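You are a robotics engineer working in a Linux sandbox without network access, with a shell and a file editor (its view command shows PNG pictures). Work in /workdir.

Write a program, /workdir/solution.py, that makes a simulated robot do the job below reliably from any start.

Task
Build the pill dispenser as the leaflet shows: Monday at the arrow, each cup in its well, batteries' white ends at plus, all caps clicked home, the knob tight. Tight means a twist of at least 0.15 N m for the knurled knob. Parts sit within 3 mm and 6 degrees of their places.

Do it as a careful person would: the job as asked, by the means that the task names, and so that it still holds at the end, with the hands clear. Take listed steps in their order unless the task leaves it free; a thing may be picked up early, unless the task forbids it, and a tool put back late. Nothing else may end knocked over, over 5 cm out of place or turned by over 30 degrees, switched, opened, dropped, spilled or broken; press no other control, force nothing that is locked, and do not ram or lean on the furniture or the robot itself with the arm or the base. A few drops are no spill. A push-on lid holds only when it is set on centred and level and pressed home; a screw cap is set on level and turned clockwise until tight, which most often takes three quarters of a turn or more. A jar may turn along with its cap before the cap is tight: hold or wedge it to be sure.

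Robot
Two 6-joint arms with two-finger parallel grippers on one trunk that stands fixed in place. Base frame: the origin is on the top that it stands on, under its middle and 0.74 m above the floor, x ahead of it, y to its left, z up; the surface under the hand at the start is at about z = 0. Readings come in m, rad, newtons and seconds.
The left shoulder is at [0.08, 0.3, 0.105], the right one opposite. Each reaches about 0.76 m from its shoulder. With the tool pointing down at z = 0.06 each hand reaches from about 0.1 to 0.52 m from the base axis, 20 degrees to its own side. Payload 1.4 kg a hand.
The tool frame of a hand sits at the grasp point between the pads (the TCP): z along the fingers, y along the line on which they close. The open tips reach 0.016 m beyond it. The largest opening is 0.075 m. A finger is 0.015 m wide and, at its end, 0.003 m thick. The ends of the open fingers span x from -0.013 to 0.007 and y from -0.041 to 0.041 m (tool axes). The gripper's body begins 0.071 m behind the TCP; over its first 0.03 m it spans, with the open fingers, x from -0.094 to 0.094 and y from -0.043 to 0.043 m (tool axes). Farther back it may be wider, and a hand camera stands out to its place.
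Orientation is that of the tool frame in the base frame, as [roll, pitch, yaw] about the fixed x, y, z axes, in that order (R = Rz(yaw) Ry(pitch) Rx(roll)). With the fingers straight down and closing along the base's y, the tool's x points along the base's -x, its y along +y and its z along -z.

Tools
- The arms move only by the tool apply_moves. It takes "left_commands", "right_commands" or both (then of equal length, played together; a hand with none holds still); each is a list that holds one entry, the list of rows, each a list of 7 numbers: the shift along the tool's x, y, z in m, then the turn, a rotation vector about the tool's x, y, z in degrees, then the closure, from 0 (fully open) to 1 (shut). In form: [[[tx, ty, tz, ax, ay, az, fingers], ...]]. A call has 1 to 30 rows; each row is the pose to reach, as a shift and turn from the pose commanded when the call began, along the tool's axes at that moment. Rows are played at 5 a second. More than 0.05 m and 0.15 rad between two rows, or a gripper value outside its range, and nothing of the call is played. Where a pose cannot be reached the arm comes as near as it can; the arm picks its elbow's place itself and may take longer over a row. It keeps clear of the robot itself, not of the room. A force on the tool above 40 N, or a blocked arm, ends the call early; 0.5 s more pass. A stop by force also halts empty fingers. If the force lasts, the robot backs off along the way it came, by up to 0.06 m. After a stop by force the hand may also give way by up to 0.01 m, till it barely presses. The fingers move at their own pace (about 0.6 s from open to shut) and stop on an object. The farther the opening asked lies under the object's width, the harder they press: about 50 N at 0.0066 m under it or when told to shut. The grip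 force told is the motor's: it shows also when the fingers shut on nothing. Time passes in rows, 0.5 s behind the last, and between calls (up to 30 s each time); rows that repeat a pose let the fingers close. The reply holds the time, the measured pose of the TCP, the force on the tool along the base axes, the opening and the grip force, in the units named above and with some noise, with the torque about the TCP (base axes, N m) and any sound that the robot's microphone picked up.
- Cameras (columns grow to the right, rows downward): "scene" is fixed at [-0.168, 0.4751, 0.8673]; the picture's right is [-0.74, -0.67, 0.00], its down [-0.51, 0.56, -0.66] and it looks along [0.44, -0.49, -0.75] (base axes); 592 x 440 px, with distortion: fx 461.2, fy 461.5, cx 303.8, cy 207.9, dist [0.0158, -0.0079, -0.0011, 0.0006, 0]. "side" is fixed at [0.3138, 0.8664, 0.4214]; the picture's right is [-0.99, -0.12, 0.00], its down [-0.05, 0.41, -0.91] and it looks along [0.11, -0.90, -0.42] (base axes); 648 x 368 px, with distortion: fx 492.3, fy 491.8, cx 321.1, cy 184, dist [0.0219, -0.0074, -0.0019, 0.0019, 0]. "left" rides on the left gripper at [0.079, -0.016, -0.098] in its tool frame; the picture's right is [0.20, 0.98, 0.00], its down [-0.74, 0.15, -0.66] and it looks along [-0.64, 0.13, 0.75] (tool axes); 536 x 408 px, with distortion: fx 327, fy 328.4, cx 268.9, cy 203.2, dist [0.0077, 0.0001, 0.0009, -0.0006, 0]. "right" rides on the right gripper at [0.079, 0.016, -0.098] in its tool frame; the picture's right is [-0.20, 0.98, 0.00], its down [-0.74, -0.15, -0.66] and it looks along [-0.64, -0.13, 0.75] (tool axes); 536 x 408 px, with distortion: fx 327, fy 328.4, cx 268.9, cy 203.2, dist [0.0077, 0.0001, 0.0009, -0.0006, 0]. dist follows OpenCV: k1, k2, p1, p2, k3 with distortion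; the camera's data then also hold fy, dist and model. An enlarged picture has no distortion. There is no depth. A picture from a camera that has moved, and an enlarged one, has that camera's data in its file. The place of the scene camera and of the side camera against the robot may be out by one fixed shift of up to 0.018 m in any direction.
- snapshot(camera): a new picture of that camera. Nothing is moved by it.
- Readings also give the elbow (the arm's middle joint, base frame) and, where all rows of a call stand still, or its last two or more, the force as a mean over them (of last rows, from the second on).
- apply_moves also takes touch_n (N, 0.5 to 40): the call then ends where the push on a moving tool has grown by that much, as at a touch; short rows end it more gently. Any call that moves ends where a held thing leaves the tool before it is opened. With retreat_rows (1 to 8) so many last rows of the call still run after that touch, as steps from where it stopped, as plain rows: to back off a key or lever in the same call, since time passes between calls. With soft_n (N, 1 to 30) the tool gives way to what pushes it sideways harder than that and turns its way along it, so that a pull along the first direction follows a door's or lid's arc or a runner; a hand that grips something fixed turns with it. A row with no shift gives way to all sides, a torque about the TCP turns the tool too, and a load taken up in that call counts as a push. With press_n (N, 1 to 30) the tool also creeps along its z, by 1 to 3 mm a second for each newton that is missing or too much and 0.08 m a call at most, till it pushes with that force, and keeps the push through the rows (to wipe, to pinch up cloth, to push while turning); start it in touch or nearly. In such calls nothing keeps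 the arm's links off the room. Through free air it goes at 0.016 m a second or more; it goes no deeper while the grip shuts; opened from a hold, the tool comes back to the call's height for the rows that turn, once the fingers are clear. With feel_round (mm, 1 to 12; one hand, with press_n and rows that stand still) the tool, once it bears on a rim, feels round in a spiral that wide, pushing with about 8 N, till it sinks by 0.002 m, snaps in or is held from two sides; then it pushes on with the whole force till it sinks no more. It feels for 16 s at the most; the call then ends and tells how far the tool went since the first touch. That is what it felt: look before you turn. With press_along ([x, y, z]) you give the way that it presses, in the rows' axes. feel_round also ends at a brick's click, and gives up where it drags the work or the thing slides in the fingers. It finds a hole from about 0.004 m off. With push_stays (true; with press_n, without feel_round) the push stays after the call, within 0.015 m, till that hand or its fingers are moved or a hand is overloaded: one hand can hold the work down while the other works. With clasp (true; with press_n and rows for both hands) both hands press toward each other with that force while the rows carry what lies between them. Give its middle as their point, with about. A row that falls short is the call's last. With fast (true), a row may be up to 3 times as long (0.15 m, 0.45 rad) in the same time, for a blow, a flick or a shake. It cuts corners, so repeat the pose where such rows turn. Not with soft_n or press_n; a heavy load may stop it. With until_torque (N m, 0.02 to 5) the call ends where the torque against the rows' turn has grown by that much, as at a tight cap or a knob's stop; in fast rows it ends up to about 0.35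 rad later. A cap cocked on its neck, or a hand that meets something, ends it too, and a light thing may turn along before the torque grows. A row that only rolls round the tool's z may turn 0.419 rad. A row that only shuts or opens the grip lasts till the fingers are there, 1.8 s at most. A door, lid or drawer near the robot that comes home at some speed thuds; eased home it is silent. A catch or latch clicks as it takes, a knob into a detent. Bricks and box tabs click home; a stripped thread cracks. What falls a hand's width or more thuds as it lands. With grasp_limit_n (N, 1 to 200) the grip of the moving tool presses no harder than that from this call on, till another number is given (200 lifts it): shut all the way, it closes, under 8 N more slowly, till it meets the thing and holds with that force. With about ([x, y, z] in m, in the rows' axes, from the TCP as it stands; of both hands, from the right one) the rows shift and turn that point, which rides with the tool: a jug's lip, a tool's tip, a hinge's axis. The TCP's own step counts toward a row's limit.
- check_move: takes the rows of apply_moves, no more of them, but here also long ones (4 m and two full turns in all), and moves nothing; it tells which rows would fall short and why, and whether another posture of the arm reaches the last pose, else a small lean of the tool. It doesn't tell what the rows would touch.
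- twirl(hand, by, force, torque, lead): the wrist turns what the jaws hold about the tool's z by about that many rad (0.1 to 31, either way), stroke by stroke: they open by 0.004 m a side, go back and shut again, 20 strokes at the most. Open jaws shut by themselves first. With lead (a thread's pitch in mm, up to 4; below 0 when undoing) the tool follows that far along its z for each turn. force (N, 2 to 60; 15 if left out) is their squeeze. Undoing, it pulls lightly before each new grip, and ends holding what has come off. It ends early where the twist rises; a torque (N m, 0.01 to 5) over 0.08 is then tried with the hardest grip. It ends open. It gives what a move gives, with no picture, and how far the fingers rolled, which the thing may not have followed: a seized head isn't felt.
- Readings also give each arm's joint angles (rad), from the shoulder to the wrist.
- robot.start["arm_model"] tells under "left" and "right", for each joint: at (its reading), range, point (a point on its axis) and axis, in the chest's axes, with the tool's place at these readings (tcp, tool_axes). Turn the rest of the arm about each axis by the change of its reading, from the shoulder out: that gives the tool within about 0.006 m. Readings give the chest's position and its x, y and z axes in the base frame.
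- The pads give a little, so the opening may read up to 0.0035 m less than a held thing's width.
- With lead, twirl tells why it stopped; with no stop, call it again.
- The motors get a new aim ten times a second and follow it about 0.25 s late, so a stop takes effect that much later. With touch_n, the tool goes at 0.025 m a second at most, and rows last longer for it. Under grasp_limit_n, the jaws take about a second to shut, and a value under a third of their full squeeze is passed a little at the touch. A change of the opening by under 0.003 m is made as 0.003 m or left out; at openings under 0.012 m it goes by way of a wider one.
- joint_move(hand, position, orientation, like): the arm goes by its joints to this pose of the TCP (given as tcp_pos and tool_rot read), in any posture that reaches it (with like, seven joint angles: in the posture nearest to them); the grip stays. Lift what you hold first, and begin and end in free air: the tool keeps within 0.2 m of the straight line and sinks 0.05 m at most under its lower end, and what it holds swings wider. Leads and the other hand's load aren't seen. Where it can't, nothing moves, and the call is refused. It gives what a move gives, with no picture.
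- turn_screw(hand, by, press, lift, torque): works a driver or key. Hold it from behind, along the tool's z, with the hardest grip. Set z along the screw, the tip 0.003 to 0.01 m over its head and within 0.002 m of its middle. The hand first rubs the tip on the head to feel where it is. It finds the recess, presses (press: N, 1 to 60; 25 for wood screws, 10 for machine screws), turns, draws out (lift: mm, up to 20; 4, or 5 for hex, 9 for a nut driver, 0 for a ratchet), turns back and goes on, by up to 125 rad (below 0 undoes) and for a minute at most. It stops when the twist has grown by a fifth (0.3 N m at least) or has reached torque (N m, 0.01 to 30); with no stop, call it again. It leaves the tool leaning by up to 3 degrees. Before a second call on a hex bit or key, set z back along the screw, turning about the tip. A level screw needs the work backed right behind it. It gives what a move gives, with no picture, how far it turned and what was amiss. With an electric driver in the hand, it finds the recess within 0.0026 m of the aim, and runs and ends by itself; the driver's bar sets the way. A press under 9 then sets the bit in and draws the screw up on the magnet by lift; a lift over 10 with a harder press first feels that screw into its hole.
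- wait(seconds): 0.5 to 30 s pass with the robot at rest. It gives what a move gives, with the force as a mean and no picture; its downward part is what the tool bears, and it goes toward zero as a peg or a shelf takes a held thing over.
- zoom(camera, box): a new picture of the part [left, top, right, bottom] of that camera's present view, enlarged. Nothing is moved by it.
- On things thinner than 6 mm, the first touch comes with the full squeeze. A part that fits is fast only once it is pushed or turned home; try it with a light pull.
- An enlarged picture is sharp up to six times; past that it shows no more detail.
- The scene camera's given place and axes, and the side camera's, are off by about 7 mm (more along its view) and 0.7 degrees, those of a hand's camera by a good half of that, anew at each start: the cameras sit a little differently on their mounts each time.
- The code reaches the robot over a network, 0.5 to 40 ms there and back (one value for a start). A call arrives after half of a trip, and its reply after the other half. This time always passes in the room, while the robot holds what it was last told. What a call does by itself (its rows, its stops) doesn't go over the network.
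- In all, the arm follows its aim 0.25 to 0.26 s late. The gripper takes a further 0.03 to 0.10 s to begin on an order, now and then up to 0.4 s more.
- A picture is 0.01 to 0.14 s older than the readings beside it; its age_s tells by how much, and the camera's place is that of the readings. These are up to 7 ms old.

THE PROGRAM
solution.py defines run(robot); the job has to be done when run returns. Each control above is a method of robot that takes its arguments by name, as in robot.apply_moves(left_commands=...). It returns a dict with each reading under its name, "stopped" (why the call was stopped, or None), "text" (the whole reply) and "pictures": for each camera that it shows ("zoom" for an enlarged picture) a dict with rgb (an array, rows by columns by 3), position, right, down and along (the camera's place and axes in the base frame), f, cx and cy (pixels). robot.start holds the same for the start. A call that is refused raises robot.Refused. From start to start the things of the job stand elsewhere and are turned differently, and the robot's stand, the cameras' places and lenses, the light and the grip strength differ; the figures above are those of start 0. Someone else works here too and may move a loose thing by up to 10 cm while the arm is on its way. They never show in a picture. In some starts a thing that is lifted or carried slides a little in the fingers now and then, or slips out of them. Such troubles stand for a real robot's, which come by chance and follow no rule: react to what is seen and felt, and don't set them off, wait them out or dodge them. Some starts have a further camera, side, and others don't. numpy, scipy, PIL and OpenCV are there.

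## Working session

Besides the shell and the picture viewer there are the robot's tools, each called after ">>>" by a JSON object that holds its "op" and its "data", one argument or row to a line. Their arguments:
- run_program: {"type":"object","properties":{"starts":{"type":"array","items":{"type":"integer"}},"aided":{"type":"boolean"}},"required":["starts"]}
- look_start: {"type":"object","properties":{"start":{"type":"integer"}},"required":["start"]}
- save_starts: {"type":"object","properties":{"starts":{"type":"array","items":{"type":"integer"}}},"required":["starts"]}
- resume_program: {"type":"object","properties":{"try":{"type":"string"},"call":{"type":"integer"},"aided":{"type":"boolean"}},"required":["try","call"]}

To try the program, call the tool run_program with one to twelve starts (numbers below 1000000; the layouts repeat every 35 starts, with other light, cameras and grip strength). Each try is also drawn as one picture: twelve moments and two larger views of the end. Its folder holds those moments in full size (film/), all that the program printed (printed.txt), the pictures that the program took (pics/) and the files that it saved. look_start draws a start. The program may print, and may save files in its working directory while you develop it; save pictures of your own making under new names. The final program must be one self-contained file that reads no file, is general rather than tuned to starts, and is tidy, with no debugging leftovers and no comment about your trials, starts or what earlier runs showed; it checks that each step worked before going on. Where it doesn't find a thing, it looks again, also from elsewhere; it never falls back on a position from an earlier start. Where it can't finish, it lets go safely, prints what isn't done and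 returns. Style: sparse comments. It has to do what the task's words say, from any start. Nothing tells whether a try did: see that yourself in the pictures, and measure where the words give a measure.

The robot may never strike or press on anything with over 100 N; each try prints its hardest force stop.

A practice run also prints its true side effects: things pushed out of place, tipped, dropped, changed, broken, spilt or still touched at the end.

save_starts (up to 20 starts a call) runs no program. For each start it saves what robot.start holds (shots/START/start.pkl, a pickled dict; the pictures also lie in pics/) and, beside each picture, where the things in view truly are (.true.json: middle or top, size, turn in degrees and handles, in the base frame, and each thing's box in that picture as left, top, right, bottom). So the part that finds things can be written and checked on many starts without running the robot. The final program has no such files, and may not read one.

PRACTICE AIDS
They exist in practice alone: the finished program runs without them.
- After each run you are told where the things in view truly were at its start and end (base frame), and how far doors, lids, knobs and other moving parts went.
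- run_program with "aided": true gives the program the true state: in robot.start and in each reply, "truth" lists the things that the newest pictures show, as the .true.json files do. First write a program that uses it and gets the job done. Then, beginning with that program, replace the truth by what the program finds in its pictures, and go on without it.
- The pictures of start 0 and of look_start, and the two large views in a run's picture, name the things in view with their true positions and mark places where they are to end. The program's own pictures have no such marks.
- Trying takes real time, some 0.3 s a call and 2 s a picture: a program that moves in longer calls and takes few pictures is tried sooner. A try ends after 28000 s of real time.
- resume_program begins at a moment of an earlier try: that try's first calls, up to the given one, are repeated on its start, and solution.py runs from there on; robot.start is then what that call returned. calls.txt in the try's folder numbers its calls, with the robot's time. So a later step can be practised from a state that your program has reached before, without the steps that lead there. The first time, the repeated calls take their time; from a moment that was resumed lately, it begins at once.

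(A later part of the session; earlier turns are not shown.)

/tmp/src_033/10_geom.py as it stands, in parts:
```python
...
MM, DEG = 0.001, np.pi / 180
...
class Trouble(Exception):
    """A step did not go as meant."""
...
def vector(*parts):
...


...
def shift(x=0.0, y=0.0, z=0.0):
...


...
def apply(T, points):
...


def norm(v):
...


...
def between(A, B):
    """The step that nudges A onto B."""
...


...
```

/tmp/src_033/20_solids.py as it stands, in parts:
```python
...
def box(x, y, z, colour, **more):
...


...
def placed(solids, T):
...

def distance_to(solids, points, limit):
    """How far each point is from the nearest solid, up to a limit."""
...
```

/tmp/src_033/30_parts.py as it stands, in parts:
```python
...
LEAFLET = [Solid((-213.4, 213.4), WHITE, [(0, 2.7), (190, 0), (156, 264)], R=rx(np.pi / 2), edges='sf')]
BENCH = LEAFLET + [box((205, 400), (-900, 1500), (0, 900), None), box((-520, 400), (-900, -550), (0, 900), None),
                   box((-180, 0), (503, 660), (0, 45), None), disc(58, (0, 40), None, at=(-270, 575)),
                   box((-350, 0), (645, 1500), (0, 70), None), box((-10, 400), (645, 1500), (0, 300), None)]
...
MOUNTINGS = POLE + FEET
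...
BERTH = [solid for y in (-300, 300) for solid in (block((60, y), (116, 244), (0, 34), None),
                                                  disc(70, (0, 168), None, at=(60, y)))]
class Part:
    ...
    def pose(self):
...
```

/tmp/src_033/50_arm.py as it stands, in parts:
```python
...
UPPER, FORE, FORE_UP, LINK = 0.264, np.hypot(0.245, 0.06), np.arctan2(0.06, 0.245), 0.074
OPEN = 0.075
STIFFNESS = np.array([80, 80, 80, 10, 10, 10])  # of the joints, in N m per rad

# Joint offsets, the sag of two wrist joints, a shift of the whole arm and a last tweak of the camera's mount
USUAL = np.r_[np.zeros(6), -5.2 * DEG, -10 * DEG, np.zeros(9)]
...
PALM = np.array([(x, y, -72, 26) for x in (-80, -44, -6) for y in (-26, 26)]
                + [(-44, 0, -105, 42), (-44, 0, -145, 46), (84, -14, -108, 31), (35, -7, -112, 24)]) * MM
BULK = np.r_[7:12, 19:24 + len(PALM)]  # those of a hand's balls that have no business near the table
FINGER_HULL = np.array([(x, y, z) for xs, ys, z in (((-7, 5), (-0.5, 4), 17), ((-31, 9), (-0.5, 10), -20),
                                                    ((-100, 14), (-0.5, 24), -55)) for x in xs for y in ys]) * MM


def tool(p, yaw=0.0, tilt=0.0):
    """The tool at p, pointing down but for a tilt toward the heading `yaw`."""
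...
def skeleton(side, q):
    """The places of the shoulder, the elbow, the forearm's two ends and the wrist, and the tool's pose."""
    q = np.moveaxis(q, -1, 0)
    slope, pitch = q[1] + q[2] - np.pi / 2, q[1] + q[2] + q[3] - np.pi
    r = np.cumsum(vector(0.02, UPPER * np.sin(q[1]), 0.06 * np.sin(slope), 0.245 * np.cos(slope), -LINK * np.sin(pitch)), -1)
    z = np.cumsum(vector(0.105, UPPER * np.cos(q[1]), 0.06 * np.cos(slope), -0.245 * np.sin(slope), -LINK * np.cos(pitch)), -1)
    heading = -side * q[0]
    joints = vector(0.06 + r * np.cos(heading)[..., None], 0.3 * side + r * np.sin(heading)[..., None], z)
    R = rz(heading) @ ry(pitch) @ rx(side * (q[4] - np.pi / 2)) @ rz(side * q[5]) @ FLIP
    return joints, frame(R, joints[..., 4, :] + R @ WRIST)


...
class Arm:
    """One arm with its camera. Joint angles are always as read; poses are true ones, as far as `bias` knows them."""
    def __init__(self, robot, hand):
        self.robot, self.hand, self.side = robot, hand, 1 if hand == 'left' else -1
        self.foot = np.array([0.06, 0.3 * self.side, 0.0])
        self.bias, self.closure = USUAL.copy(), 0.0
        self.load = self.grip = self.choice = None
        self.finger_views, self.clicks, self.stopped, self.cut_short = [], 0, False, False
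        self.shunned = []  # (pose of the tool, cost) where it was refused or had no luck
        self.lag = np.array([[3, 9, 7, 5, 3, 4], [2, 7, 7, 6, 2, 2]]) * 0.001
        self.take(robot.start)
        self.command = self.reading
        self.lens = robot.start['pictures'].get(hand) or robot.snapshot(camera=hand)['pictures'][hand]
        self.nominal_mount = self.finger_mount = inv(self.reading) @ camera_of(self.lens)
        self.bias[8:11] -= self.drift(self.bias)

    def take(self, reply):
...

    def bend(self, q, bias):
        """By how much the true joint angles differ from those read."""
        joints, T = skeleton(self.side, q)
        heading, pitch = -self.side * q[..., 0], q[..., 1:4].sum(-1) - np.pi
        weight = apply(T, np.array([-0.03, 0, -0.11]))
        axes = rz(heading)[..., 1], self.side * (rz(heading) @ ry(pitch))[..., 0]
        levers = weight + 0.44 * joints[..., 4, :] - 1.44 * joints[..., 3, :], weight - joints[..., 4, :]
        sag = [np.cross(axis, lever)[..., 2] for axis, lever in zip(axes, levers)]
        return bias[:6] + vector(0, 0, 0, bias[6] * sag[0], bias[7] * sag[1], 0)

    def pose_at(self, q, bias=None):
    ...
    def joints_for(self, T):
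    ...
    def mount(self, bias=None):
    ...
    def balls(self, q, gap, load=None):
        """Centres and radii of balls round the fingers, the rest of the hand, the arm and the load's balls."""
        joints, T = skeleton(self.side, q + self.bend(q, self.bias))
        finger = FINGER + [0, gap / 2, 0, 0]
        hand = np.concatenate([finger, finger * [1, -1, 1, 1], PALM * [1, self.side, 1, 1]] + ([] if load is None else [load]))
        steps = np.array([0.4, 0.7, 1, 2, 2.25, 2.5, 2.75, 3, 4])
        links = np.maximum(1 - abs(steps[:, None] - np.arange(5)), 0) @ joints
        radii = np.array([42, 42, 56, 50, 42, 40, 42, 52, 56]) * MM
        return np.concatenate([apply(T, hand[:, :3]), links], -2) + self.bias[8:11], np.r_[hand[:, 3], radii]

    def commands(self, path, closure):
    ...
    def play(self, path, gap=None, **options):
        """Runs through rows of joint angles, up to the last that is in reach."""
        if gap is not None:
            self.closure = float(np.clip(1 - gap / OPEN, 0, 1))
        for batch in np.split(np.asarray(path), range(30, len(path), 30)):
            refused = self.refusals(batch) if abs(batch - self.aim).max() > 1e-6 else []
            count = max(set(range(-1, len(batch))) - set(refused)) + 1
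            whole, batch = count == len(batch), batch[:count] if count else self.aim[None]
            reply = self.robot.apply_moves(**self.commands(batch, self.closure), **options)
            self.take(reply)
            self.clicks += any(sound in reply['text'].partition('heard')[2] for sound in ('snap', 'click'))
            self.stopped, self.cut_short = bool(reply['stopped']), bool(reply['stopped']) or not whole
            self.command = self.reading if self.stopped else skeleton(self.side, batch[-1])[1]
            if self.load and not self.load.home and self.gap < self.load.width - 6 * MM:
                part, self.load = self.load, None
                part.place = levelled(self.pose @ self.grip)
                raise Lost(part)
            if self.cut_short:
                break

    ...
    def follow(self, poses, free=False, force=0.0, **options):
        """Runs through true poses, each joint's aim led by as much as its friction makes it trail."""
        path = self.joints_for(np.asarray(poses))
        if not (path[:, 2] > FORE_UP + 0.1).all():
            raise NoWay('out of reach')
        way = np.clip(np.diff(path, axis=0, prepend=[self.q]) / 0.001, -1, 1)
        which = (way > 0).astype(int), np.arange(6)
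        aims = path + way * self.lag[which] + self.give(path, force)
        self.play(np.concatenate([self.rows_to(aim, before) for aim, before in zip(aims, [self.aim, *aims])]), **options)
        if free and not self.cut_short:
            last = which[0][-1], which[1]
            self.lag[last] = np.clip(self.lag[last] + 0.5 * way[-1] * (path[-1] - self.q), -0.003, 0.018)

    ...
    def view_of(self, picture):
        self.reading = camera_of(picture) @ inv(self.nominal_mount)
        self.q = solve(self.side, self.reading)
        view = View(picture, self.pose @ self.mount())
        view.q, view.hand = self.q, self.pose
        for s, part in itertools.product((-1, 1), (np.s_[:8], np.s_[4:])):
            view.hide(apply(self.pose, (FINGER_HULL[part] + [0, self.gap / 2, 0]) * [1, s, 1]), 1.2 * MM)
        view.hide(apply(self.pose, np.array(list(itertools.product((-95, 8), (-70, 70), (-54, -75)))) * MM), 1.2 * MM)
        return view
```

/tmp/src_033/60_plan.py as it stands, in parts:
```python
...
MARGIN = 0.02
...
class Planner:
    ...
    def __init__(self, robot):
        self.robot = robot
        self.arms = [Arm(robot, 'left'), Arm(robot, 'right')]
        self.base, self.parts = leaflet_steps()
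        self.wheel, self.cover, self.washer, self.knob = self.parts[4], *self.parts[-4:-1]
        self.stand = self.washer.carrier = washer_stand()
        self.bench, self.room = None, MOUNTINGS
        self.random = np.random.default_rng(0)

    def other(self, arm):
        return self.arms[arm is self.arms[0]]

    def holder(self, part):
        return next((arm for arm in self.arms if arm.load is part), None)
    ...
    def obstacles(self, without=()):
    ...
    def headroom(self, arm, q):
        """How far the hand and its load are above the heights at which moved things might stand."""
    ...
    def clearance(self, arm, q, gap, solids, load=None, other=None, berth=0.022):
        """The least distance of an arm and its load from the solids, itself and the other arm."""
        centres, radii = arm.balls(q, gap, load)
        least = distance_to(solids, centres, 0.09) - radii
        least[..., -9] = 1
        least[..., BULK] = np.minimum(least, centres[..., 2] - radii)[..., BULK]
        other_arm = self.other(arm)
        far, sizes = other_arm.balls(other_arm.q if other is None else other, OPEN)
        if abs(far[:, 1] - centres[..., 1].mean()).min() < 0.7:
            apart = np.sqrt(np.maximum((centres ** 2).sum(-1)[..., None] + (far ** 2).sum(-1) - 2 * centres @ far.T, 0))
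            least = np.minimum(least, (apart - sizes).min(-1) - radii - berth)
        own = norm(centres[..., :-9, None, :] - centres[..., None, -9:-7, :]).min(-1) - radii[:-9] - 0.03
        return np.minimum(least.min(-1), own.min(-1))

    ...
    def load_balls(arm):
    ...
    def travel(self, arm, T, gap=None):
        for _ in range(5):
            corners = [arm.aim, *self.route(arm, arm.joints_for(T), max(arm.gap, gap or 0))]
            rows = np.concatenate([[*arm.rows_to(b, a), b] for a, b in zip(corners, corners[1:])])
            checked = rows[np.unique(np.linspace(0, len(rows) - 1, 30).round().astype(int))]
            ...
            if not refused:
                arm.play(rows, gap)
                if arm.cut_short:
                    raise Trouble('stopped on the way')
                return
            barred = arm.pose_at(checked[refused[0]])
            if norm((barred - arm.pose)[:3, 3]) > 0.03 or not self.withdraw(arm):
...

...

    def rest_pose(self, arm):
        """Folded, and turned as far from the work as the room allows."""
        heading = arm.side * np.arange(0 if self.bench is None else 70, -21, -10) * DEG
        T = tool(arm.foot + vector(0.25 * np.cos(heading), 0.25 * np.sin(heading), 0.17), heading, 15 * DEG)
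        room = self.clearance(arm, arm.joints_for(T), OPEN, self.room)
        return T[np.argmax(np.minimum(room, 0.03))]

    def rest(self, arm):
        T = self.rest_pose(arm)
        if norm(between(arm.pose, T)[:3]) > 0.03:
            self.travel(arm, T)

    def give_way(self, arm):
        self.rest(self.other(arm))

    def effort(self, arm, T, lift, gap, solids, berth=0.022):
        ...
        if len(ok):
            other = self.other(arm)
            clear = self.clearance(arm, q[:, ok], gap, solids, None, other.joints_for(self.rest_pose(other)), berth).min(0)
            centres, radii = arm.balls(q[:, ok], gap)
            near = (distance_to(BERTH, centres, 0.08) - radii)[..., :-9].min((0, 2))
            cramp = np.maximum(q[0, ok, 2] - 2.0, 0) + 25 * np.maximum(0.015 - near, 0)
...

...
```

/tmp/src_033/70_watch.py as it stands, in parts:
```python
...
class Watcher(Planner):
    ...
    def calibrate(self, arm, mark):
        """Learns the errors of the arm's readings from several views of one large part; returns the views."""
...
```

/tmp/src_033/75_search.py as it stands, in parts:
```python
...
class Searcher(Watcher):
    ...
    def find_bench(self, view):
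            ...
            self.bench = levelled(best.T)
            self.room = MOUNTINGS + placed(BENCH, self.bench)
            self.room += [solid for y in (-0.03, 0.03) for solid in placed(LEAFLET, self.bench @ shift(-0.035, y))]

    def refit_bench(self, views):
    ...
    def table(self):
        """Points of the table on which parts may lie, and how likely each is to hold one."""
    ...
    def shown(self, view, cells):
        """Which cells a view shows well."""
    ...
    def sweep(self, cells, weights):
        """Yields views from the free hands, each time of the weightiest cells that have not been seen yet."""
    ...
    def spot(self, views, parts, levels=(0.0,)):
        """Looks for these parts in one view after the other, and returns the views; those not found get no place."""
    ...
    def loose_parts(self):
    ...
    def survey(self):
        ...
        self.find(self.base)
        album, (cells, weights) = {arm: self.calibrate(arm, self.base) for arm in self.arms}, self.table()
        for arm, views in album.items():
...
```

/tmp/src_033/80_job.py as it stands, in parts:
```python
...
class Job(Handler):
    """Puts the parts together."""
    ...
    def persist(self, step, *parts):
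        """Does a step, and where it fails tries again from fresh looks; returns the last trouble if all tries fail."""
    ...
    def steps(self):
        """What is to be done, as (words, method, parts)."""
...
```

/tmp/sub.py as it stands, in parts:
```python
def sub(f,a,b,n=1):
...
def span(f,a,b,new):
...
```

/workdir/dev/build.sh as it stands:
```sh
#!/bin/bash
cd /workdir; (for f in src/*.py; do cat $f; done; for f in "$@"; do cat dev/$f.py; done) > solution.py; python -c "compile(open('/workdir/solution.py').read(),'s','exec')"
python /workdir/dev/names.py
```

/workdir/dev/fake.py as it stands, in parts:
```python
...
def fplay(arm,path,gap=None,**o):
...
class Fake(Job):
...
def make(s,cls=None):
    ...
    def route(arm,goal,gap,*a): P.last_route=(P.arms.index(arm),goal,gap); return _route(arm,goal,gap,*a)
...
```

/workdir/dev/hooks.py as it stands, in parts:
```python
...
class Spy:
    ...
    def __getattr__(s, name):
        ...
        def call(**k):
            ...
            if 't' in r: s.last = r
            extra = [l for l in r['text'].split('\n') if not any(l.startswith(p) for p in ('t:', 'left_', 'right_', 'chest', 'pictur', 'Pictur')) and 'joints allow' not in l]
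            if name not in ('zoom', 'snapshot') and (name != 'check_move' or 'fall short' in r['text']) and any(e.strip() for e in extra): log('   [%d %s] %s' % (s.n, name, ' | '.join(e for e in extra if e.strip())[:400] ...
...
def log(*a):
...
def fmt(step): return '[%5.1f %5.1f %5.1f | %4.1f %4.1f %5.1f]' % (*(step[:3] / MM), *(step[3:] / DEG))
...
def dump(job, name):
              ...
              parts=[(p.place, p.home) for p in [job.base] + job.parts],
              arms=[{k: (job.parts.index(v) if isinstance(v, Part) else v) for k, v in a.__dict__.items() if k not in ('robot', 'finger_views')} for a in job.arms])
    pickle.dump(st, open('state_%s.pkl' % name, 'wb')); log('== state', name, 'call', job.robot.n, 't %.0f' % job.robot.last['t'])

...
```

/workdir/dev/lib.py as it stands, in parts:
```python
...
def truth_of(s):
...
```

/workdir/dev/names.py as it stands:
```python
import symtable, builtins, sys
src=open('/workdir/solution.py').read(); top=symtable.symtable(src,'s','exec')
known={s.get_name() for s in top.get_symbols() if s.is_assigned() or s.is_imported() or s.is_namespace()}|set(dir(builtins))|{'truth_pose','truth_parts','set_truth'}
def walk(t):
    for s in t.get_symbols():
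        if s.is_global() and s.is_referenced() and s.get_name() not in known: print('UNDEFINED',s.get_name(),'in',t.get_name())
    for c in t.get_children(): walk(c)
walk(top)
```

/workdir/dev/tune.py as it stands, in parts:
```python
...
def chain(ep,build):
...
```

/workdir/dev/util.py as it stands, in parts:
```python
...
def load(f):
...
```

```bash
cd /workdir && export OMP_NUM_THREADS=1 OPENBLAS_NUM_THREADS=1 && cat > /tmp/e.py <<'E'
exec(open('/workdir/dev/sub.py').read())
f='src/50_arm.py'
sub(f,'''STIFFNESS = np.array([80, 80, 80, 10, 10, 10])  # of the joints, in N m per rad
''','''STIFFNESS = np.array([80, 80, 80, 10, 10, 10])  # of the joints, in N m per rad
FRICTION = np.array([3.5, 7, 7, 5.5, 5, 4.5]) * 0.001  # by how much they usually trail their aim
''')
sub(f,'''BULK = np.r_[7:12, 19:24 + len(PALM)]  # those of a hand's balls that have no business near the table
''','''BULK = np.r_[7:12, 19:24 + len(PALM)]  # those of a hand's balls that have no business near the table
# Balls round the arm: how far along its skeleton, and radius in mm
LIMBS = np.array([(0.4, 42), (0.7, 42), (1, 56), (2, 50), (2.25, 42), (2.5, 40), (2.75, 42), (3, 52), (4, 56), (5, 46)])
''')
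sub(f,'''    """The places of the shoulder, the elbow, the forearm's two ends and the wrist, and the tool's pose."""''',
 '''    """The places of the shoulder, the elbow, the forearm's two ends, the wrist and its motor, and the tool's pose."""''')
sub(f,'''    r = np.cumsum(vector(0.02, UPPER * np.sin(q[1]), 0.06 * np.sin(slope), 0.245 * np.cos(slope), -LINK * np.sin(pitch)), -1)
    z = np.cumsum(vector(0.105, UPPER * np.cos(q[1]), 0.06 * np.cos(slope), -0.245 * np.sin(slope), -LINK * np.cos(pitch)), -1)
''','''    leans = vector(0, q[1], slope, slope + np.pi / 2, pitch + np.pi, pitch + np.pi / 2)
    lengths = [0, UPPER, 0.06, 0.245, LINK, 0.072]
    r, z = 0.02 + np.cumsum(lengths * np.sin(leans), -1), 0.105 + np.cumsum(lengths * np.cos(leans), -1)
''')
sub(f,'''        steps = np.array([0.4, 0.7, 1, 2, 2.25, 2.5, 2.75, 3, 4])
        links = np.maximum(1 - abs(steps[:, None] - np.arange(5)), 0) @ joints
        radii = np.array([42, 42, 56, 50, 42, 40, 42, 52, 56]) * MM
        return np.concatenate([apply(T, hand[:, :3]), links], -2) + self.bias[8:11], np.r_[hand[:, 3], radii]
''','''        limbs = np.maximum(1 - abs(LIMBS[:, :1] - np.arange(6)), 0) @ joints
        return np.concatenate([apply(T, hand[:, :3]), limbs], -2) + self.bias[8:11], np.r_[hand[:, 3], LIMBS[:, 1] * MM]
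''')
sub(f,'''"""Centres and radii of balls round the fingers, the rest of the hand, the arm and the load's balls."""''','''"""Centres and radii of balls round the fingers, the rest of the hand, the load and the arm."""''')
sub(f,'''        self.load = self.grip = self.choice = None
''','''        self.load = self.grip = self.choice = self.other = None
''')
sub(f,'''        self.take(robot.start)
        self.command = self.reading
''','''        self.begin(robot.start)
''')
sub(f,'''    def bend(self, q, bias):''','''    def begin(self, reply):
        """At the start and after a stop, the pose that the robot commands is about the one that it reads."""
        self.take(reply)
        self.command, self.unsure = self.reading, 0.7

    def catch_up(self, before):
        """Corrects the pose thought to be commanded by where a free move from `before` has ended."""
        way = np.clip((self.aim - before) / 0.03, -1, 1)
        lead = np.clip((self.aim - self.q) / FRICTION, 2 * np.maximum(way, 0) - 1, 2 * np.minimum(way, 0) + 1) * FRICTION
        self.command = skeleton(self.side, self.aim + self.unsure * (self.q + lead - self.aim))[1]
        self.unsure = max(0.65 * self.unsure, 0.1)

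    def bend(self, q, bias):''')
sub(f,'''            self.command = self.reading if self.stopped else skeleton(self.side, batch[-1])[1]
''','''            self.command = skeleton(self.side, batch[-1])[1]
            if self.stopped:
                self.begin(reply)
                self.other.begin(reply)
''')
sub(f,'-0.003, 0.018)','-0.006, 0.024)')
f='src/60_plan.py'
sub(f,'''        self.arms = [Arm(robot, 'left'), Arm(robot, 'right')]
''','''        self.arms = left, right = Arm(robot, 'left'), Arm(robot, 'right')
        left.other, right.other = right, left
''')
sub(f,'''    def other(self, arm):
        return self.arms[arm is self.arms[0]]

''','')
sub(f,'''        least[..., -9] = 1
''','''        limbs = len(radii) - len(LIMBS)
        least[..., limbs] = 1
''')
sub(f,'''        other_arm = self.other(arm)
        far, sizes = other_arm.balls(other_arm.q if other is None else other, OPEN)
''','''        far, sizes = arm.other.balls(arm.other.q if other is None else other, OPEN)
''')
sub(f,'''own = norm(centres[..., :-9, None, :] - centres[..., None, -9:-7, :]).min(-1) - radii[:-9] - 0.03''','''own = norm(centres[..., :limbs, None, :] - centres[..., None, limbs:limbs + 2, :]).min(-1) - radii[:limbs] - 0.03''')
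sub(f,'[..., :-9].min((0, 2))','[..., :-len(LIMBS)].min((0, 2))')
sub(f,'''                    raise Trouble('stopped on the way')
                return
''','''                    raise Trouble('stopped on the way')
                return arm.catch_up(corners[-2])
''')
sub(f,'self.rest(self.other(arm))','self.rest(arm.other)')
sub(f,'''            other = self.other(arm)
            clear = self.clearance(arm, q[:, ok], gap, solids, None, other.joints_for(self.rest_pose(other)), berth).min(0)
''','''            clear = self.clearance(arm, q[:, ok], gap, solids, None, self.resting(arm.other), berth).min(0)
''')
sub(f,'''        other = self.other(arm)
        keep = self.clearance(arm, q, OPEN, self.obstacles() + BERTH, self.load_balls(arm),
                              other.joints_for(self.rest_pose(other))) > MARGIN
''','''        keep = self.clearance(arm, q, OPEN, self.obstacles() + BERTH, self.load_balls(arm), self.resting(arm.other)) > MARGIN
''')
sub(f,'''    def rest_pose(self, arm):
        """Folded, and turned as far from the work as the room allows."""''','''    def resting(self, arm):
        """The joint angles of an arm that is folded, and turned as far from the work as the room allows."""''')
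sub(f,'''        T = tool(arm.foot + vector(0.25 * np.cos(heading), 0.25 * np.sin(heading), 0.17), heading, 15 * DEG)
        room = self.clearance(arm, arm.joints_for(T), OPEN, self.room)
        return T[np.argmax(np.minimum(room, 0.03))]
''','''        q = arm.joints_for(tool(arm.foot + vector(0.25 * np.cos(heading), 0.25 * np.sin(heading), 0.17), heading, 15 * DEG))
        return q[np.argmax(np.minimum(self.clearance(arm, q, OPEN, self.room), 0.025))]
''')
sub(f,'T = self.rest_pose(arm)\n','T = arm.pose_at(self.resting(arm))\n')
sub('src/30_parts.py','box((205, 400), (-900, 1500)','box((195, 400), (-900, 1500)')
f='src/75_search.py'
sub(f,'''            self.room = MOUNTINGS + placed(BENCH, self.bench)
            self.room += [solid for y in (-0.03, 0.03) for solid in placed(LEAFLET, self.bench @ shift(-0.035, y))]
''','''            self.room = MOUNTINGS + [solid for slack in ((0, 0), (-0.035, -0.03), (-0.035, 0.03))
                                     for solid in placed(BENCH, self.bench @ shift(*slack))]
''')
span(f,'''        album, (cells, weights) =''',None,'''        album = []
        for arm in self.arms:
            album += self.calibrate(arm, self.base)
            for view in album:
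                view.T = view.arm.pose_at(view.q) @ view.arm.mount()
            self.refit_bench(album)
        cells, weights = self.table()
        for view in album:
            weights = weights * (1 - 0.7 * self.shown(view, cells))
        self.refit_bench(self.spot(itertools.chain(album, self.sweep(cells, weights)), self.loose_parts()))
''')
sub('src/50_arm.py','view.q, view.hand = self.q, self.pose','view.arm, view.q, view.hand = self, self.q, self.pose')
E
python /tmp/e.py; grep -n "other(\|rest_pose" src/*.py dev/{fake,hooks,trace,inject,x9,t21,replay}.py; cat dev/fake.py | cut -c1-220
```

```text
dev/fake.py:58:                a.load=None; fplay(a,[a.joints_for(P.rest_pose(a))])
"""Kinematic stand-in: checks grips, views and routes on all layouts."""
exec(open('/workdir/dev/lib.py').read())
exec(open('/workdir/dev/truthmap.py').read())
BEN=pickle.load(open('/workdir/dev/benches.pkl','rb'))
class R: pass
class FFit:
    def __init__(s,T): s.T,s.score,s.count=T,0.9,100
    def seen(s,v): return 0.9
class FView: pass
def fplay(arm,path,gap=None,**o):
    arm.rows=getattr(arm,'rows',0)+len(path); arm.calls=getattr(arm,'calls',0)+1
    arm.q=np.array(path[-1]); arm.command=arm.reading=skeleton(arm.side,arm.q)[1]; arm.cut_short=arm.stopped='until_torque' in o
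    if gap is not None: arm.gap=gap if gap>0 else arm.expect; arm.closure=1-arm.gap/OPEN
def fview(arm,points=None):
    v=FView(); v.hand=arm.pose; v.picture=None; v.q=arm.q; return v
_src=open('/workdir/dev/t10.py').read(); exec(_src[_src.index('def prep'):_src.index('bd=')]+_src[_src.index('def cyl'):_src.index('K=list')])
PF={'px': 21.0, 'py': 95.4, 'ph': 37.2, 'pm': 20.9, 'r1': 31.5, 'h1': 97.9, 'm1': 12.1, 'sr': 41.9, 'sz': 109.3, 'sl': 0.01, 'sm': 30.7, 'um': 38.2, 'tr': 72.2, 'th': 82.4, 'tm': -11.9, 'pr': 2.4, 'cx': 77.9, 'cy': 16.3,
def frefusals(arm,path,gap=None):
    arm.checks=getattr(arm,'checks',0)+1; n=len(path)
    return list(np.flatnonzero(~(model(PF,prep(np.full(n,arm.side),np.asarray(path),np.full(n,gap or OPEN*(1-arm.closure))))>float(os.environ.get('SAFE',3)))))
Arm.refusals=frefusals
Arm.play=fplay; Arm.view=fview; Arm.find_fingers=lambda a,p:None; Arm.view_of=lambda a,p:fview(a); Arm.push=lambda a,f:setattr(a,'clicks',a.clicks+1)
class Fake(Job):
    def refit(s,arm,views,part,guess,*a): return FFit(guess)
    def shut(s,arm,part,width,*a): arm.gap=width-MM
    def is_seated(s,*a): return True
    def take_anyhow(s,part): s.anyhow=getattr(s,'anyhow',[])+[part.name[:7]+('*' if s.holder(part) else '')]; Job.take_anyhow(s,part)
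    def put_down(s,arm,pose): s.downs=getattr(s,'downs',0)+1; Job.put_down(s,arm,pose)
    def locate(s,part): pass
    def inspect(s,part): s.look_at(part)
    def note_trouble(s,e): pass
    def refit_grip(s,arm,views,*a): return FFit(arm.pose@arm.grip)
    def relocate(s,arm,view,part,reach): return FFit(part.pose)
    def note(s,*a): return True
    def without_arms(s,v): return v
    def height_over(s,*a): return 0
def make(s,cls=None):
    r=R(); r.start=start_of(s); P=(cls or Fake)(r); set_truth(P,truth_of(s))
    for a in P.arms: a.lag=a.lag*0
    P.bench=flat(0.473 if s in(15,18) else 0.523,np.round((BEN[s]+0.01)/0.05)*0.05-0.01); P.room=MOUNTINGS+placed(BENCH,P.bench)
    for p in P.parts:
        if p.place is None:
            c=[flat(x,P.bench[1,3]+y) for x,y in((0.5,0.42),(0.42,0.42),(0.4,0.35),(0.3,0.3))] if p.name=='knob' else [flat(0.45,P.bench[1,3]-0.17,0,0.012)]
            p.place=max(c,key=lambda T:distance_to(P.obstacles(),T[None,:3,3],0.06)[0])
    P.stand.place=levelled(P.washer.place)
    return P
if __name__=='__main__':
  import traceback
  for s in map(int,sys.argv[1:]) if len(sys.argv)>1 else range(35):
    P=make(s); out=[]; t0=time.time()
    def attempt(name,f):
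        try: f()
        except Trouble as e:
            tb=[x.name for x in traceback.extract_tb(sys.exc_info()[2])][2:]
            out.append('%s: %s %s'%(name,e,'>'.join(tb)))
            pickle.dump((s,[(a.q,a.gap,None if a.load is None else P.parts.index(a.load),a.grip) for a in P.arms],[(p.place,p.home) for p in P.parts],getattr(P,'last_route',None)),open('/tmp/fail_%d_%s.pkl'%(s,name.repla
            for a in P.arms:
                a.load=None; fplay(a,[a.joints_for(P.rest_pose(a))])
    _route=P.route
    def route(arm,goal,gap,*a): P.last_route=(P.arms.index(arm),goal,gap); return _route(arm,goal,gap,*a)
    P.route=route
    for a in P.arms: attempt('cal'+a.hand[0],lambda:P.calibrate(a,P.base))
    for p in P.parts:
        attempt(p.name[:7],lambda:(P.fit_in(p),p is P.knob and P.tighten(p))); p.place,p.home,p.carrier=p.seat,True,None
        for a in P.arms: a.nsh=getattr(a,'nsh',0)+len(a.shunned); a.shunned=[]
    print(s,'%.0fs'%(time.time()-t0),'rows',sum(a.rows for a in P.arms),'calls',sum(a.calls for a in P.arms),'shunned',sum(a.nsh for a in P.arms),'downs',getattr(P,'downs',0),getattr(P,'anyhow',''),'; '.join(out),flush=T
```

```bash
cd /workdir && export OMP_NUM_THREADS=1 OPENBLAS_NUM_THREADS=1 && sed -i 's/fplay(a,\[a.joints_for(P.rest_pose(a))\])/fplay(a,[P.resting(a)])/' dev/fake.py && sed -i "s/if k not in ('robot', 'finger_views')/if k not in ('robot', 'finger_views', 'other')/" dev/hooks.py && (python dev/fake.py $(seq 0 2 34) > /tmp/f0.txt 2>&1 & python dev/fake.py $(seq 1 2 33) > /tmp/f1.txt 2>&1; wait); sort -n /tmp/f0.txt /tmp/f1.txt | cut -c1-220
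```

```text
                                                    ~~~~~~~~~~~^^^^^^^^^^
                                                    ~~~~~~~~~~~^^^^^^^^^^
                                          ~~~~^^^^^^^^^^^^^^^^^^^^^^^^^^^^^^^^^^^^^^^^^^^^^^^^^^^^^^^^^^^^^^^^^^^^^^^^^^^^^
                                          ~~~~^^^^^^^^^^^^^^^^^^^^^^^^^^^^^^^^^^^^^^^^^^^^^^^^^^^^^^^^^^^^^^^^^^^^^^^^^^^^^
                              ~~~~~~~~~~~~^^^^^^^^^^^^^^
                              ~~~~~~~~~~~~^^^^^^^^^^^^^^
                     ~~~~~~~^^^^^^^^^^^^^^^^^^^^^^^^^^^^^^^^^^^^^^^^^^^^^^
                     ~~~~~~~^^^^^^^^^^^^^^^^^^^^^^^^^^^^^^^^^^^^^^^^^^^^^^
         ~^^
         ~^^
    for a in P.arms: attempt('cal'+a.hand[0],lambda:P.calibrate(a,P.base))
    for a in P.arms: attempt('cal'+a.hand[0],lambda:P.calibrate(a,P.base))
    for a in P.arms: attempt('cal'+a.hand[0],lambda:P.calibrate(a,P.base))
    for a in P.arms: attempt('cal'+a.hand[0],lambda:P.calibrate(a,P.base))
    refused = [row for row in arm.refusals(checked, gap) if row >= min(2, len(checked) - 1)]
    refused = [row for row in arm.refusals(checked, gap) if row >= min(2, len(checked) - 1)]
    return list(np.flatnonzero(~(model(PF,prep(np.full(n,arm.side),np.asarray(path),np.full(n,gap or OPEN*(1-arm.closure))))>float(os.environ.get('SAFE',3)))))
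    return list(np.flatnonzero(~(model(PF,prep(np.full(n,arm.side),np.asarray(path),np.full(n,gap or OPEN*(1-arm.closure))))>float(os.environ.get('SAFE',3)))))
    self.give_way(arm)
    self.give_way(arm)
    self.rest(arm.other)
    self.rest(arm.other)
    self.travel(arm, T)
    self.travel(arm, T)
    try: f()
    try: f()
    ~~~~~~~~~^^^^^^^^^^^
    ~~~~~~~~~^^^^^^^^^^^
    ~~~~~~~~~~~^^^^^^^^
    ~~~~~~~~~~~^^^^^^^^
    ~~~~~~~~~~~~~^^^^^
    ~~~~~~~~~~~~~^^^^^
  File "/workdir/dev/fake.py", line 20, in frefusals
  File "/workdir/dev/fake.py", line 20, in frefusals
  File "/workdir/dev/fake.py", line 52, in attempt
  File "/workdir/dev/fake.py", line 52, in attempt
  File "/workdir/dev/fake.py", line 62, in <lambda>
  File "/workdir/dev/fake.py", line 62, in <lambda>
  File "/workdir/dev/fake.py", line 62, in <module>
  File "/workdir/dev/fake.py", line 62, in <module>
  File "/workdir/src/60_plan.py", line 161, in travel
  File "/workdir/src/60_plan.py", line 161, in travel
  File "/workdir/src/60_plan.py", line 189, in rest
  File "/workdir/src/60_plan.py", line 189, in rest
  File "/workdir/src/60_plan.py", line 192, in give_way
  File "/workdir/src/60_plan.py", line 192, in give_way
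  File "/workdir/src/70_watch.py", line 62, in calibrate
  File "/workdir/src/70_watch.py", line 62, in calibrate
  File "<string>", line 3, in prep
  File "<string>", line 3, in prep
Traceback (most recent call last):
Traceback (most recent call last):
ValueError: shape mismatch: value array of shape (0,6,3) could not be broadcast to indexing result of shape (0,5,3)
ValueError: shape mismatch: value array of shape (0,6,3) could not be broadcast to indexing result of shape (0,5,3)
```

```bash
cd /workdir && export OMP_NUM_THREADS=1 OPENBLAS_NUM_THREADS=1 && grep -n -A4 "^def prep" dev/t10.py | cut -c1-200; sed -i '/^def prep/,/^bd=/s/,5,3))/,6,3))/' dev/t10.py && (python dev/fake.py $(seq 0 2 34) > /tmp/f0.txt 2>&1 & python dev/fake.py $(seq 1 2 33) > /tmp/f1.txt 2>&1; wait); cat /tmp/f0.txt /tmp/f1.txt | sort -n | cut -c1-220 | tail -36
```

```text
4:def prep(side,q,gap):
5-    J=np.empty((len(q),5,3));T=np.empty((len(q),4,4))
6-    for s in(1,-1): J[side==s],T[side==s]=skeleton(s,q[side==s])
7-    return side,q,gap,J,T
8-bd=prep(np.array([b['side'] for b in B]),np.array([b['q']-(b['short']/b['step'])*(b['q']-b['q0']) for b in B]),np.array([b['gap'] for b in B]))
    self.give_way(arm)
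    self.give_way(arm)
    self.rest(arm.other)
    self.rest(arm.other)
    self.travel(arm, T)
    self.travel(arm, T)
    try: f()
    try: f()
    ~~~~~~~~~^^^^^^^^^^^
    ~~~~~~~~~^^^^^^^^^^^
    ~~~~~~~~~~~^^^^^^^^
    ~~~~~~~~~~~^^^^^^^^
    ~~~~~~~~~~~~~^^^^^
    ~~~~~~~~~~~~~^^^^^
  File "/workdir/dev/fake.py", line 20, in frefusals
  File "/workdir/dev/fake.py", line 20, in frefusals
  File "/workdir/dev/fake.py", line 52, in attempt
  File "/workdir/dev/fake.py", line 52, in attempt
  File "/workdir/dev/fake.py", line 62, in <lambda>
  File "/workdir/dev/fake.py", line 62, in <lambda>
  File "/workdir/dev/fake.py", line 62, in <module>
  File "/workdir/dev/fake.py", line 62, in <module>
  File "/workdir/src/60_plan.py", line 161, in travel
  File "/workdir/src/60_plan.py", line 161, in travel
  File "/workdir/src/60_plan.py", line 189, in rest
  File "/workdir/src/60_plan.py", line 189, in rest
  File "/workdir/src/60_plan.py", line 192, in give_way
  File "/workdir/src/60_plan.py", line 192, in give_way
  File "/workdir/src/70_watch.py", line 62, in calibrate
  File "/workdir/src/70_watch.py", line 62, in calibrate
  File "<string>", line 24, in model
  File "<string>", line 24, in model
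Traceback (most recent call last):
Traceback (most recent call last):
ValueError: operands could not be broadcast together with shapes (4,6,37) (4,1,36) 
ValueError: operands could not be broadcast together with shapes (8,6,37) (8,1,36) 
```

```bash
cd /workdir && export OMP_NUM_THREADS=1 OPENBLAS_NUM_THREADS=1 && sed -i 's/^    return side,q,gap,J,T/    return side,q,gap,J[:,:5],T/' dev/t10.py && (python dev/fake.py $(seq 0 2 34) > /tmp/f0.txt 2>&1 & python dev/fake.py $(seq 1 2 33) > /tmp/f1.txt 2>&1; wait); cat /tmp/f0.txt /tmp/f1.txt | sort -n | cut -c1-220 | tail -36
```

```text
0 17s rows 1406 calls 463 shunned 4 downs 0  
1 16s rows 1620 calls 523 shunned 11 downs 2  
2 14s rows 1729 calls 554 shunned 0 downs 3  
3 14s rows 1448 calls 487 shunned 1 downs 1  
4 18s rows 1612 calls 496 shunned 18 downs 1 ['battery'] 
5 23s rows 1784 calls 552 shunned 7 downs 3 ['Tuesday'] 
6 20s rows 1499 calls 465 shunned 7 downs 0  
7 15s rows 1658 calls 523 shunned 0 downs 2 ['battery'] 
8 8s rows 1506 calls 494 shunned 0 downs 1  
9 18s rows 1721 calls 527 shunned 7 downs 2 ['battery'] 
10 11s rows 1581 calls 495 shunned 0 downs 1  
11 28s rows 1479 calls 493 shunned 401 downs 2 ['battery', 'battery'] battery: no grip reaches the battery fit_in>fetch>take_anyhow>take_anyhow>makeshift_move
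12 10s rows 1511 calls 491 shunned 4 downs 1  
13 19s rows 1530 calls 492 shunned 12 downs 1  
14 24s rows 1566 calls 494 shunned 15 downs 1  
15 49s rows 1334 calls 463 shunned 4 downs 1  knob: no clear way fit_in>fetch>grasp>travel>route>route
16 8s rows 1532 calls 470 shunned 1 downs 0  
17 53s rows 1646 calls 528 shunned 40 downs 3 ['Friday '] Friday : no clear way fit_in>fetch>take_anyhow>take_anyhow>grasp>travel>route>route
18 70s rows 1684 calls 525 shunned 40 downs 2 ['battery'] 
19 11s rows 1471 calls 462 shunned 0 downs 0  
20 19s rows 1720 calls 526 shunned 3 downs 2  
21 26s rows 1553 calls 491 shunned 6 downs 1  
22 16s rows 1437 calls 461 shunned 4 downs 0  
23 22s rows 1345 calls 458 shunned 7 downs 0  
24 58s rows 1757 calls 553 shunned 11 downs 3 ['battery'] 
25 67s rows 1737 calls 553 shunned 34 downs 3 ['battery'] 
26 23s rows 1746 calls 526 shunned 6 downs 2  
27 12s rows 1636 calls 496 shunned 2 downs 1  
28 10s rows 1494 calls 492 shunned 1 downs 1  
29 12s rows 1586 calls 495 shunned 4 downs 1  
30 15s rows 1559 calls 492 shunned 4 downs 1  
31 35s rows 1513 calls 465 shunned 14 downs 0  
32 48s rows 1697 calls 525 shunned 8 downs 2 ['battery'] 
33 31s rows 1449 calls 491 shunned 9 downs 1  
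34 9s rows 1547 calls 497 shunned 0 downs 1  
```

```bash
cd /workdir && export OMP_NUM_THREADS=1 OPENBLAS_NUM_THREADS=1 && sed -i 's/(4, 56), (5, 46)\])/(4, 56), (5, 1)])/' src/50_arm.py && (python dev/fake.py 11 15 & python dev/fake.py 17 18; wait); sed -i 's/(4, 56), (5, 1)\])/(4, 56), (5, 46)])/' src/50_arm.py; ls /tmp/fail_*
```

```text
11 30s rows 1526 calls 495 shunned 401 downs 2 ['battery', 'battery'] battery: no grip reaches the battery fit_in>fetch>take_anyhow>take_anyhow>makeshift_move
17 55s rows 1646 calls 528 shunned 40 downs 3 ['Friday '] Friday : no clear way fit_in>fetch>take_anyhow>take_anyhow>grasp>travel>route>route
15 47s rows 1338 calls 463 shunned 4 downs 1  knob: no clear way fit_in>fetch>grasp>travel>route>route
18 60s rows 1715 calls 498 shunned 37 downs 1 ['battery'] 
/tmp/fail_0_Friday.pkl
/tmp/fail_0_Saturda.pkl
/tmp/fail_0_Thursda.pkl
/tmp/fail_0_Wednesd.pkl
/tmp/fail_0_alarml.pkl
/tmp/fail_0_battery.pkl
/tmp/fail_0_cover.pkl
/tmp/fail_0_cupwhe.pkl
/tmp/fail_0_knob.pkl
/tmp/fail_10_knob.pkl
/tmp/fail_11_battery.pkl
/tmp/fail_11_cover.pkl
/tmp/fail_12_Friday.pkl
/tmp/fail_12_Monday.pkl
/tmp/fail_12_Saturda.pkl
/tmp/fail_12_Thursda.pkl
/tmp/fail_12_Wednesd.pkl
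/tmp/fail_12_cover.pkl
/tmp/fail_12_knob.pkl
/tmp/fail_12_washer.pkl
/tmp/fail_13_knob.pkl
/tmp/fail_15_knob.pkl
/tmp/fail_16_knob.pkl
/tmp/fail_17_Friday.pkl
/tmp/fail_18_battery.pkl
/tmp/fail_18_knob.pkl
/tmp/fail_19_knob.pkl
/tmp/fail_1_Friday.pkl
/tmp/fail_1_Monday.pkl
/tmp/fail_1_Saturda.pkl
/tmp/fail_1_Sunday.pkl
/tmp/fail_1_Thursda.pkl
/tmp/fail_1_Wednesd.pkl
/tmp/fail_1_battery.pkl
/tmp/fail_1_cover.pkl
/tmp/fail_1_knob.pkl
/tmp/fail_1_washer.pkl
/tmp/fail_20_knob.pkl
/tmp/fail_22_knob.pkl
/tmp/fail_23_knob.pkl
/tmp/fail_24_battery.pkl
/tmp/fail_24_cover.pkl
/tmp/fail_24_cupwhe.pkl
/tmp/fail_24_knob.pkl
/tmp/fail_25_battery.pkl
/tmp/fail_25_knob.pkl
/tmp/fail_26_alarml.pkl
/tmp/fail_26_battery.pkl
/tmp/fail_26_cover.pkl
/tmp/fail_26_cupwhe.pkl
/tmp/fail_26_knob.pkl
/tmp/fail_26_window.pkl
/tmp/fail_27_knob.pkl
/tmp/fail_28_knob.pkl
/tmp/fail_29_knob.pkl
/tmp/fail_2_Friday.pkl
/tmp/fail_2_Monday.pkl
/tmp/fail_2_Thursda.pkl
/tmp/fail_2_Wednesd.pkl
/tmp/fail_2_battery.pkl
/tmp/fail_2_cover.pkl
/tmp/fail_2_knob.pkl
/tmp/fail_2_washer.pkl
/tmp/fail_31_knob.pkl
/tmp/fail_32_battery.pkl
/tmp/fail_32_knob.pkl
/tmp/fail_34_knob.pkl
/tmp/fail_3_cover.pkl
/tmp/fail_4_battery.pkl
/tmp/fail_4_knob.pkl
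/tmp/fail_5_Tuesday.pkl
/tmp/fail_6_alarml.pkl
/tmp/fail_6_knob.pkl
/tmp/fail_7_battery.pkl
/tmp/fail_7_knob.pkl
/tmp/fail_8_knob.pkl
/tmp/fail_9_battery.pkl
/tmp/fail_9_knob.pkl
```

```bash
cd /workdir && export OMP_NUM_THREADS=1 OPENBLAS_NUM_THREADS=1 && cat > /tmp/d.py <<'E'
import sys
src=open('/workdir/dev/fake.py').read(); exec(src[:src.index("if __name__")])
for f in ('/tmp/fail_15_knob.pkl','/tmp/fail_17_Friday.pkl'):
    s,arms,parts,(k,goal,gap)=pickle.load(open(f,'rb')); P=make(s)
    for p,(a,b) in zip(P.parts,parts): p.place,p.home=a,b
    if P.washer.home: P.washer.carrier=None
    for a,(q,g,l,grip) in zip(P.arms,arms): fplay(a,[q]); a.gap=g; a.load=None if l is None else P.parts[l]; a.grip=grip
    arm=P.arms[k]; print(s,arm.hand,'bench',P.bench[:2,3],'knob',P.knob.pose[:2,3], [t['name'] for t in truth_of(s) if 'knob' in t['name']])
    for q in (arm.q,goal):
        c,r=arm.balls(q,gap)
        print(q/DEG,arm.pose_at(q)[:3,3],'clear',P.clearance(arm,q[None],gap,P.obstacles()+BERTH),'noberth',P.clearance(arm,q[None],gap,P.obstacles()),'head',P.headroom(arm,q),(distance_to(P.obstacles()+BERTH,c,0.09)-r).argsort()[:3],len(r))
    for n in range(3):
        try: print(len(P.route(arm,goal,gap)))
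        except NoWay: print('no way')
E
python /tmp/d.py; grep -c . /dev/null; for d in runs/031_start50 runs/031_start52 runs/032_start87; do echo $d; grep "^!!\|GAVE\|^END" $d/log.txt | cut -c1-150 | head -8; done
```

```text
15 left bench [ 0.473 -0.31 ] knob [0.5  0.11] []
[-69.9341  -8.1424 101.14    71.8557  90.0171   0.0636] [0.1455 0.5349 0.17  ] clear [0.034] noberth [0.034] head 0.09314841189353529 [34 36 42] 44
[23.2986 50.578  40.8484 76.4882 90.6843  3.2267] [0.4978 0.1108 0.0824] clear [0.034] noberth [0.034] head 0.005437381036776115 [34 36 42] 44
2
2
2
17 right bench [ 0.523 -0.16 ] knob [0.5  0.26] []
[26.4    25.6712 70.6435 71.6068 89.2533 -3.5215] [ 0.4105 -0.1265  0.1315] clear [0.034] noberth [0.034] head 0.009536820179788602 [34 36 42] 44
[-46.0729  -8.7825 128.0621  84.5722  91.2222  27.9646] [ 0.1352 -0.354   0.0931] clear [0.001] noberth [0.023] head 0.009357261937980393 [34 12 14] 44
2
2
2
0
runs/031_start50
END real 2531 cpu 135
runs/031_start52
!! Trouble('something is in the way') persist>fit_in>fetch>grasp>approach call 668
!! Trouble('something is in the way') persist>fit_in>fetch>grasp>approach call 961
!! Trouble('something is in the way') persist>fit_in>fetch>grasp>approach call 975
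!! Trouble("the washer doesn't go in") persist>fit_in>insert call 1452
!! Trouble('the washer is not to be found') persist>fit_in>locate>find call 1525
!! Trouble('the washer is not to be found') persist>fit_in>locate>find call 1581
!! Trouble('the washer is not to be found') persist>fit_in>locate>find call 1633
!! Trouble('the washer is not to be found') persist>fit_in>locate>find call 1693
runs/032_start87
!! Lost('the window lid is not where it was') persist>fit_in>insert call 297
END real 798 cpu 78
```

```bash
cd /workdir && export OMP_NUM_THREADS=1 OPENBLAS_NUM_THREADS=1 && cat > /tmp/d.py <<'E'
import sys
src=open('/workdir/dev/fake.py').read(); exec(src[:src.index("if __name__")])
for f,idx in (('/tmp/fail_15_knob.pkl',14),('/tmp/fail_17_Friday.pkl',10)):
    s,arms,parts,(k,goal,gap)=pickle.load(open(f,'rb')); P=make(s)
    for p,(a,b) in zip(P.parts,parts): p.place,p.home=a,b
    if P.washer.home: P.washer.carrier=None
    for a,(q,g,l,grip) in zip(P.arms,arms): fplay(a,[q]); a.gap=g; a.load=None if l is None else P.parts[l]; a.grip=grip
    arm=P.arms[k]; print(P.parts[idx].pose[:3,3])
    r=P.persist(P.fit_in,P.parts[idx]) ; print('persist ->',r,len(arm.shunned))
    for T,c in arm.shunned[:12]: print(T[:3,3],c,arm.joints_for(T)/DEG)
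E
python /tmp/d.py
```

```text
[0.5  0.11 0.  ]
persist -> None 0
[ 0.132 -0.351  0.   ]Traceback (most recent call last):
  File "/workdir/src/80_job.py", line 139, in fetch
    arm, target, final = self.next_move(part)
                         ~~~~~~~~~~~~~~^^^^^^
  File "/workdir/src/60_plan.py", line 287, in next_move
    choice, target, final = self.cheapest_move(part)
                            ~~~~~~~~~~~~~~~~~~^^^^^^
  File "/workdir/src/60_plan.py", line 281, in cheapest_move
    raise NoWay('no grip reaches the ' + part.name)
NoWay: no grip reaches the Friday cup

During handling of the above exception, another exception occurred:

Traceback (most recent call last):
  File "/workdir/src/80_job.py", line 318, in persist
    return step(*parts)
  File "/workdir/src/80_job.py", line 264, in fit_in
    arm, target = self.fetch(part)
                  ~~~~~~~~~~^^^^^^
  File "/workdir/src/80_job.py", line 143, in fetch
    self.take_anyhow(part)
    ~~~~~~~~~~~~~~~~^^^^^^
  File "<string>", line 27, in take_anyhow
  File "/workdir/src/80_job.py", line 124, in take_anyhow
    self.grasp(arm, part, makeshift)
    ~~~~~~~~~~^^^^^^^^^^^^^^^^^^^^^^
  File "/workdir/src/80_job.py", line 85, in grasp
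    self.travel(arm, self.above(arm, part.pose @ G, HOVER, gap), gap)
    ~~~~~~~~~~~^^^^^^^^^^^^^^^^^^^^^^^^^^^^^^^^^^^^^^^^^^^^^^^^^^^^^^
  File "/workdir/src/60_plan.py", line 158, in travel
    corners = [arm.aim, *self.route(arm, arm.joints_for(T), max(arm.gap, gap or 0))]
                         ~~~~~~~~~~^^^^^^^^^^^^^^^^^^^^^^^^^^^^^^^^^^^^^^^^^^^^^^^^
  File "/workdir/src/60_plan.py", line 141, in route
    raise NoWay('no clear way')
NoWay: no clear way

During handling of the above exception, another exception occurred:

Traceback (most recent call last):
  File "/tmp/d.py", line 9, in <module>
    r=P.persist(P.fit_in,P.parts[idx]) ; print('persist ->',r,len(arm.shunned))
  File "/workdir/src/80_job.py", line 319, in persist
    except (Trouble, self.robot.Refused, ValueError, IndexError) as error:
                     ^^^^^^^^^^^^^^^^^^
AttributeError: 'R' object has no attribute 'Refused'
```

```bash
cd /workdir && export OMP_NUM_THREADS=1 OPENBLAS_NUM_THREADS=1 && sed -i 's/^class R: pass/class R:\n    class Refused(Exception): pass/' dev/fake.py && cat > /tmp/d.py <<'E'
import sys
src=open('/workdir/dev/fake.py').read(); exec(src[:src.index("if __name__")])
_rec=Job.recover
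def rec(job,t,regrip): print('  trouble',t,[len(a.shunned) for a in job.arms],flush=True); _rec(job,t,regrip)
Job.recover=rec
for f,idx in (('/tmp/fail_17_Friday.pkl',10),):
    s,arms,parts,(k,goal,gap)=pickle.load(open(f,'rb')); P=make(s)
    for p,(a,b) in zip(P.parts,parts): p.place,p.home=a,b
    for a,(q,g,l,grip) in zip(P.arms,arms): fplay(a,[q]); a.gap=g; a.load=None if l is None else P.parts[l]; a.grip=grip
    arm=P.arms[k]; print(P.parts[idx].pose[:3,3])
    r=P.persist(P.fit_in,P.parts[idx]) ; print('persist ->',r,len(arm.shunned))
    for T,c in arm.shunned[-7:]: print(T[:3,3],c,arm.joints_for(T)/DEG)
E
python /tmp/d.py; grep -A3 "## .*Friday" runs/031_start52/log.txt | cut -c1-200 | head -20
```

```text
[ 0.132 -0.351  0.   ]
  trouble no clear way [0, 32]
persist -> None 57
[ 0.1323 -0.354   0.0321] inf [-70.3458 -21.2776 147.2826  69.8461  86.1376  64.0417]
[ 0.135  -0.3504  0.0321] inf [ -0.8112 -20.8672 147.0435  69.7275  93.6324 -63.2283]
[ 0.1337 -0.3527  0.0317] inf [-58.3206 -26.1575 147.3755  71.2742  92.5551  77.9663]
[ 0.1347 -0.3559  0.0319] inf [-54.661    4.4679 135.7409  70.6253  86.9195  27.3775]
[ 0.1337 -0.3531  0.032 ] inf [-20.7701 -27.1583 146.9304  72.4804  83.0933 -86.1702]
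[ 0.1361 -0.3524  0.0321] 0.7 [-19.6945  -3.4    138.4851  68.7962  90.2991 -31.4203]
[ 0.131  -0.3553  0.0321] inf [-79.774  -13.464  146.5396  69.0617  80.8173  52.2643]
## Friday cup right tilt -20 shunned 2 final True call 955 t 622 real 1549 cpu 107
   [958 apply_moves] stops so far: 1
  959 refit Friday cup 0.82 n 104 [ -1.3   2.5  -0.0 |  0.1  0.0   0.0]
   [960 check_move] right hand would fall short: row 1 (row 1: the arm would meet the robot's body; short by 0.005 m and 0.0 rad; no clear posture reaches the last pose from here; it does with the too
--
## Friday cup right tilt -28 shunned 7 final False call 967 t 631 real 1571 cpu 113
   [970 apply_moves] stops so far: 1
  971 refit Friday cup 0.90 n 76 [  0.4  -0.2   0.4 | -0.0  0.0  -0.0]
   [973 apply_moves] stops so far: 1
--
## Friday cup right tilt -36 shunned 16 final False call 989 t 642 real 1608 cpu 123
   [992 apply_moves] stops so far: 1
  993 refit Friday cup 0.92 n 90 [ -0.1  -0.2  -0.0 | -0.0  0.0   0.0]
   [995 apply_moves] stops so far: 1
--
## Friday cup right tilt 12 shunned 16 final True call 1051 t 685 real 1657 cpu 125
   [1054 apply_moves] stops so far: 1
  1055 refit Friday cup 0.73 n 153 [  2.4  -0.6  -1.2 | -0.1 -0.1   0.0]
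   [1057 apply_moves] stops so far: 1
```

```bash
cd /workdir && cat >> dev/trace.py <<'E'
_catch = Arm.catch_up
def catch_up(arm, before):
    c, u = arm.command, arm.unsure; _catch(arm, before); d = between(c, arm.command)
    if u > 0.11 or norm(d[:3]) > 0.4 * MM: log('  catch up', arm.hand, '%.2f' % u, fmt(d / u))
Arm.catch_up = catch_up
E
sed -i "s/'t:', 'left_',/'t:', 'stops so far', 'left_',/" dev/hooks.py; dev/build.sh hooks trace x9; df -h /workdir | tail -1
```

```text
/dev/vda        252G  7.0G   75G   9% /
```

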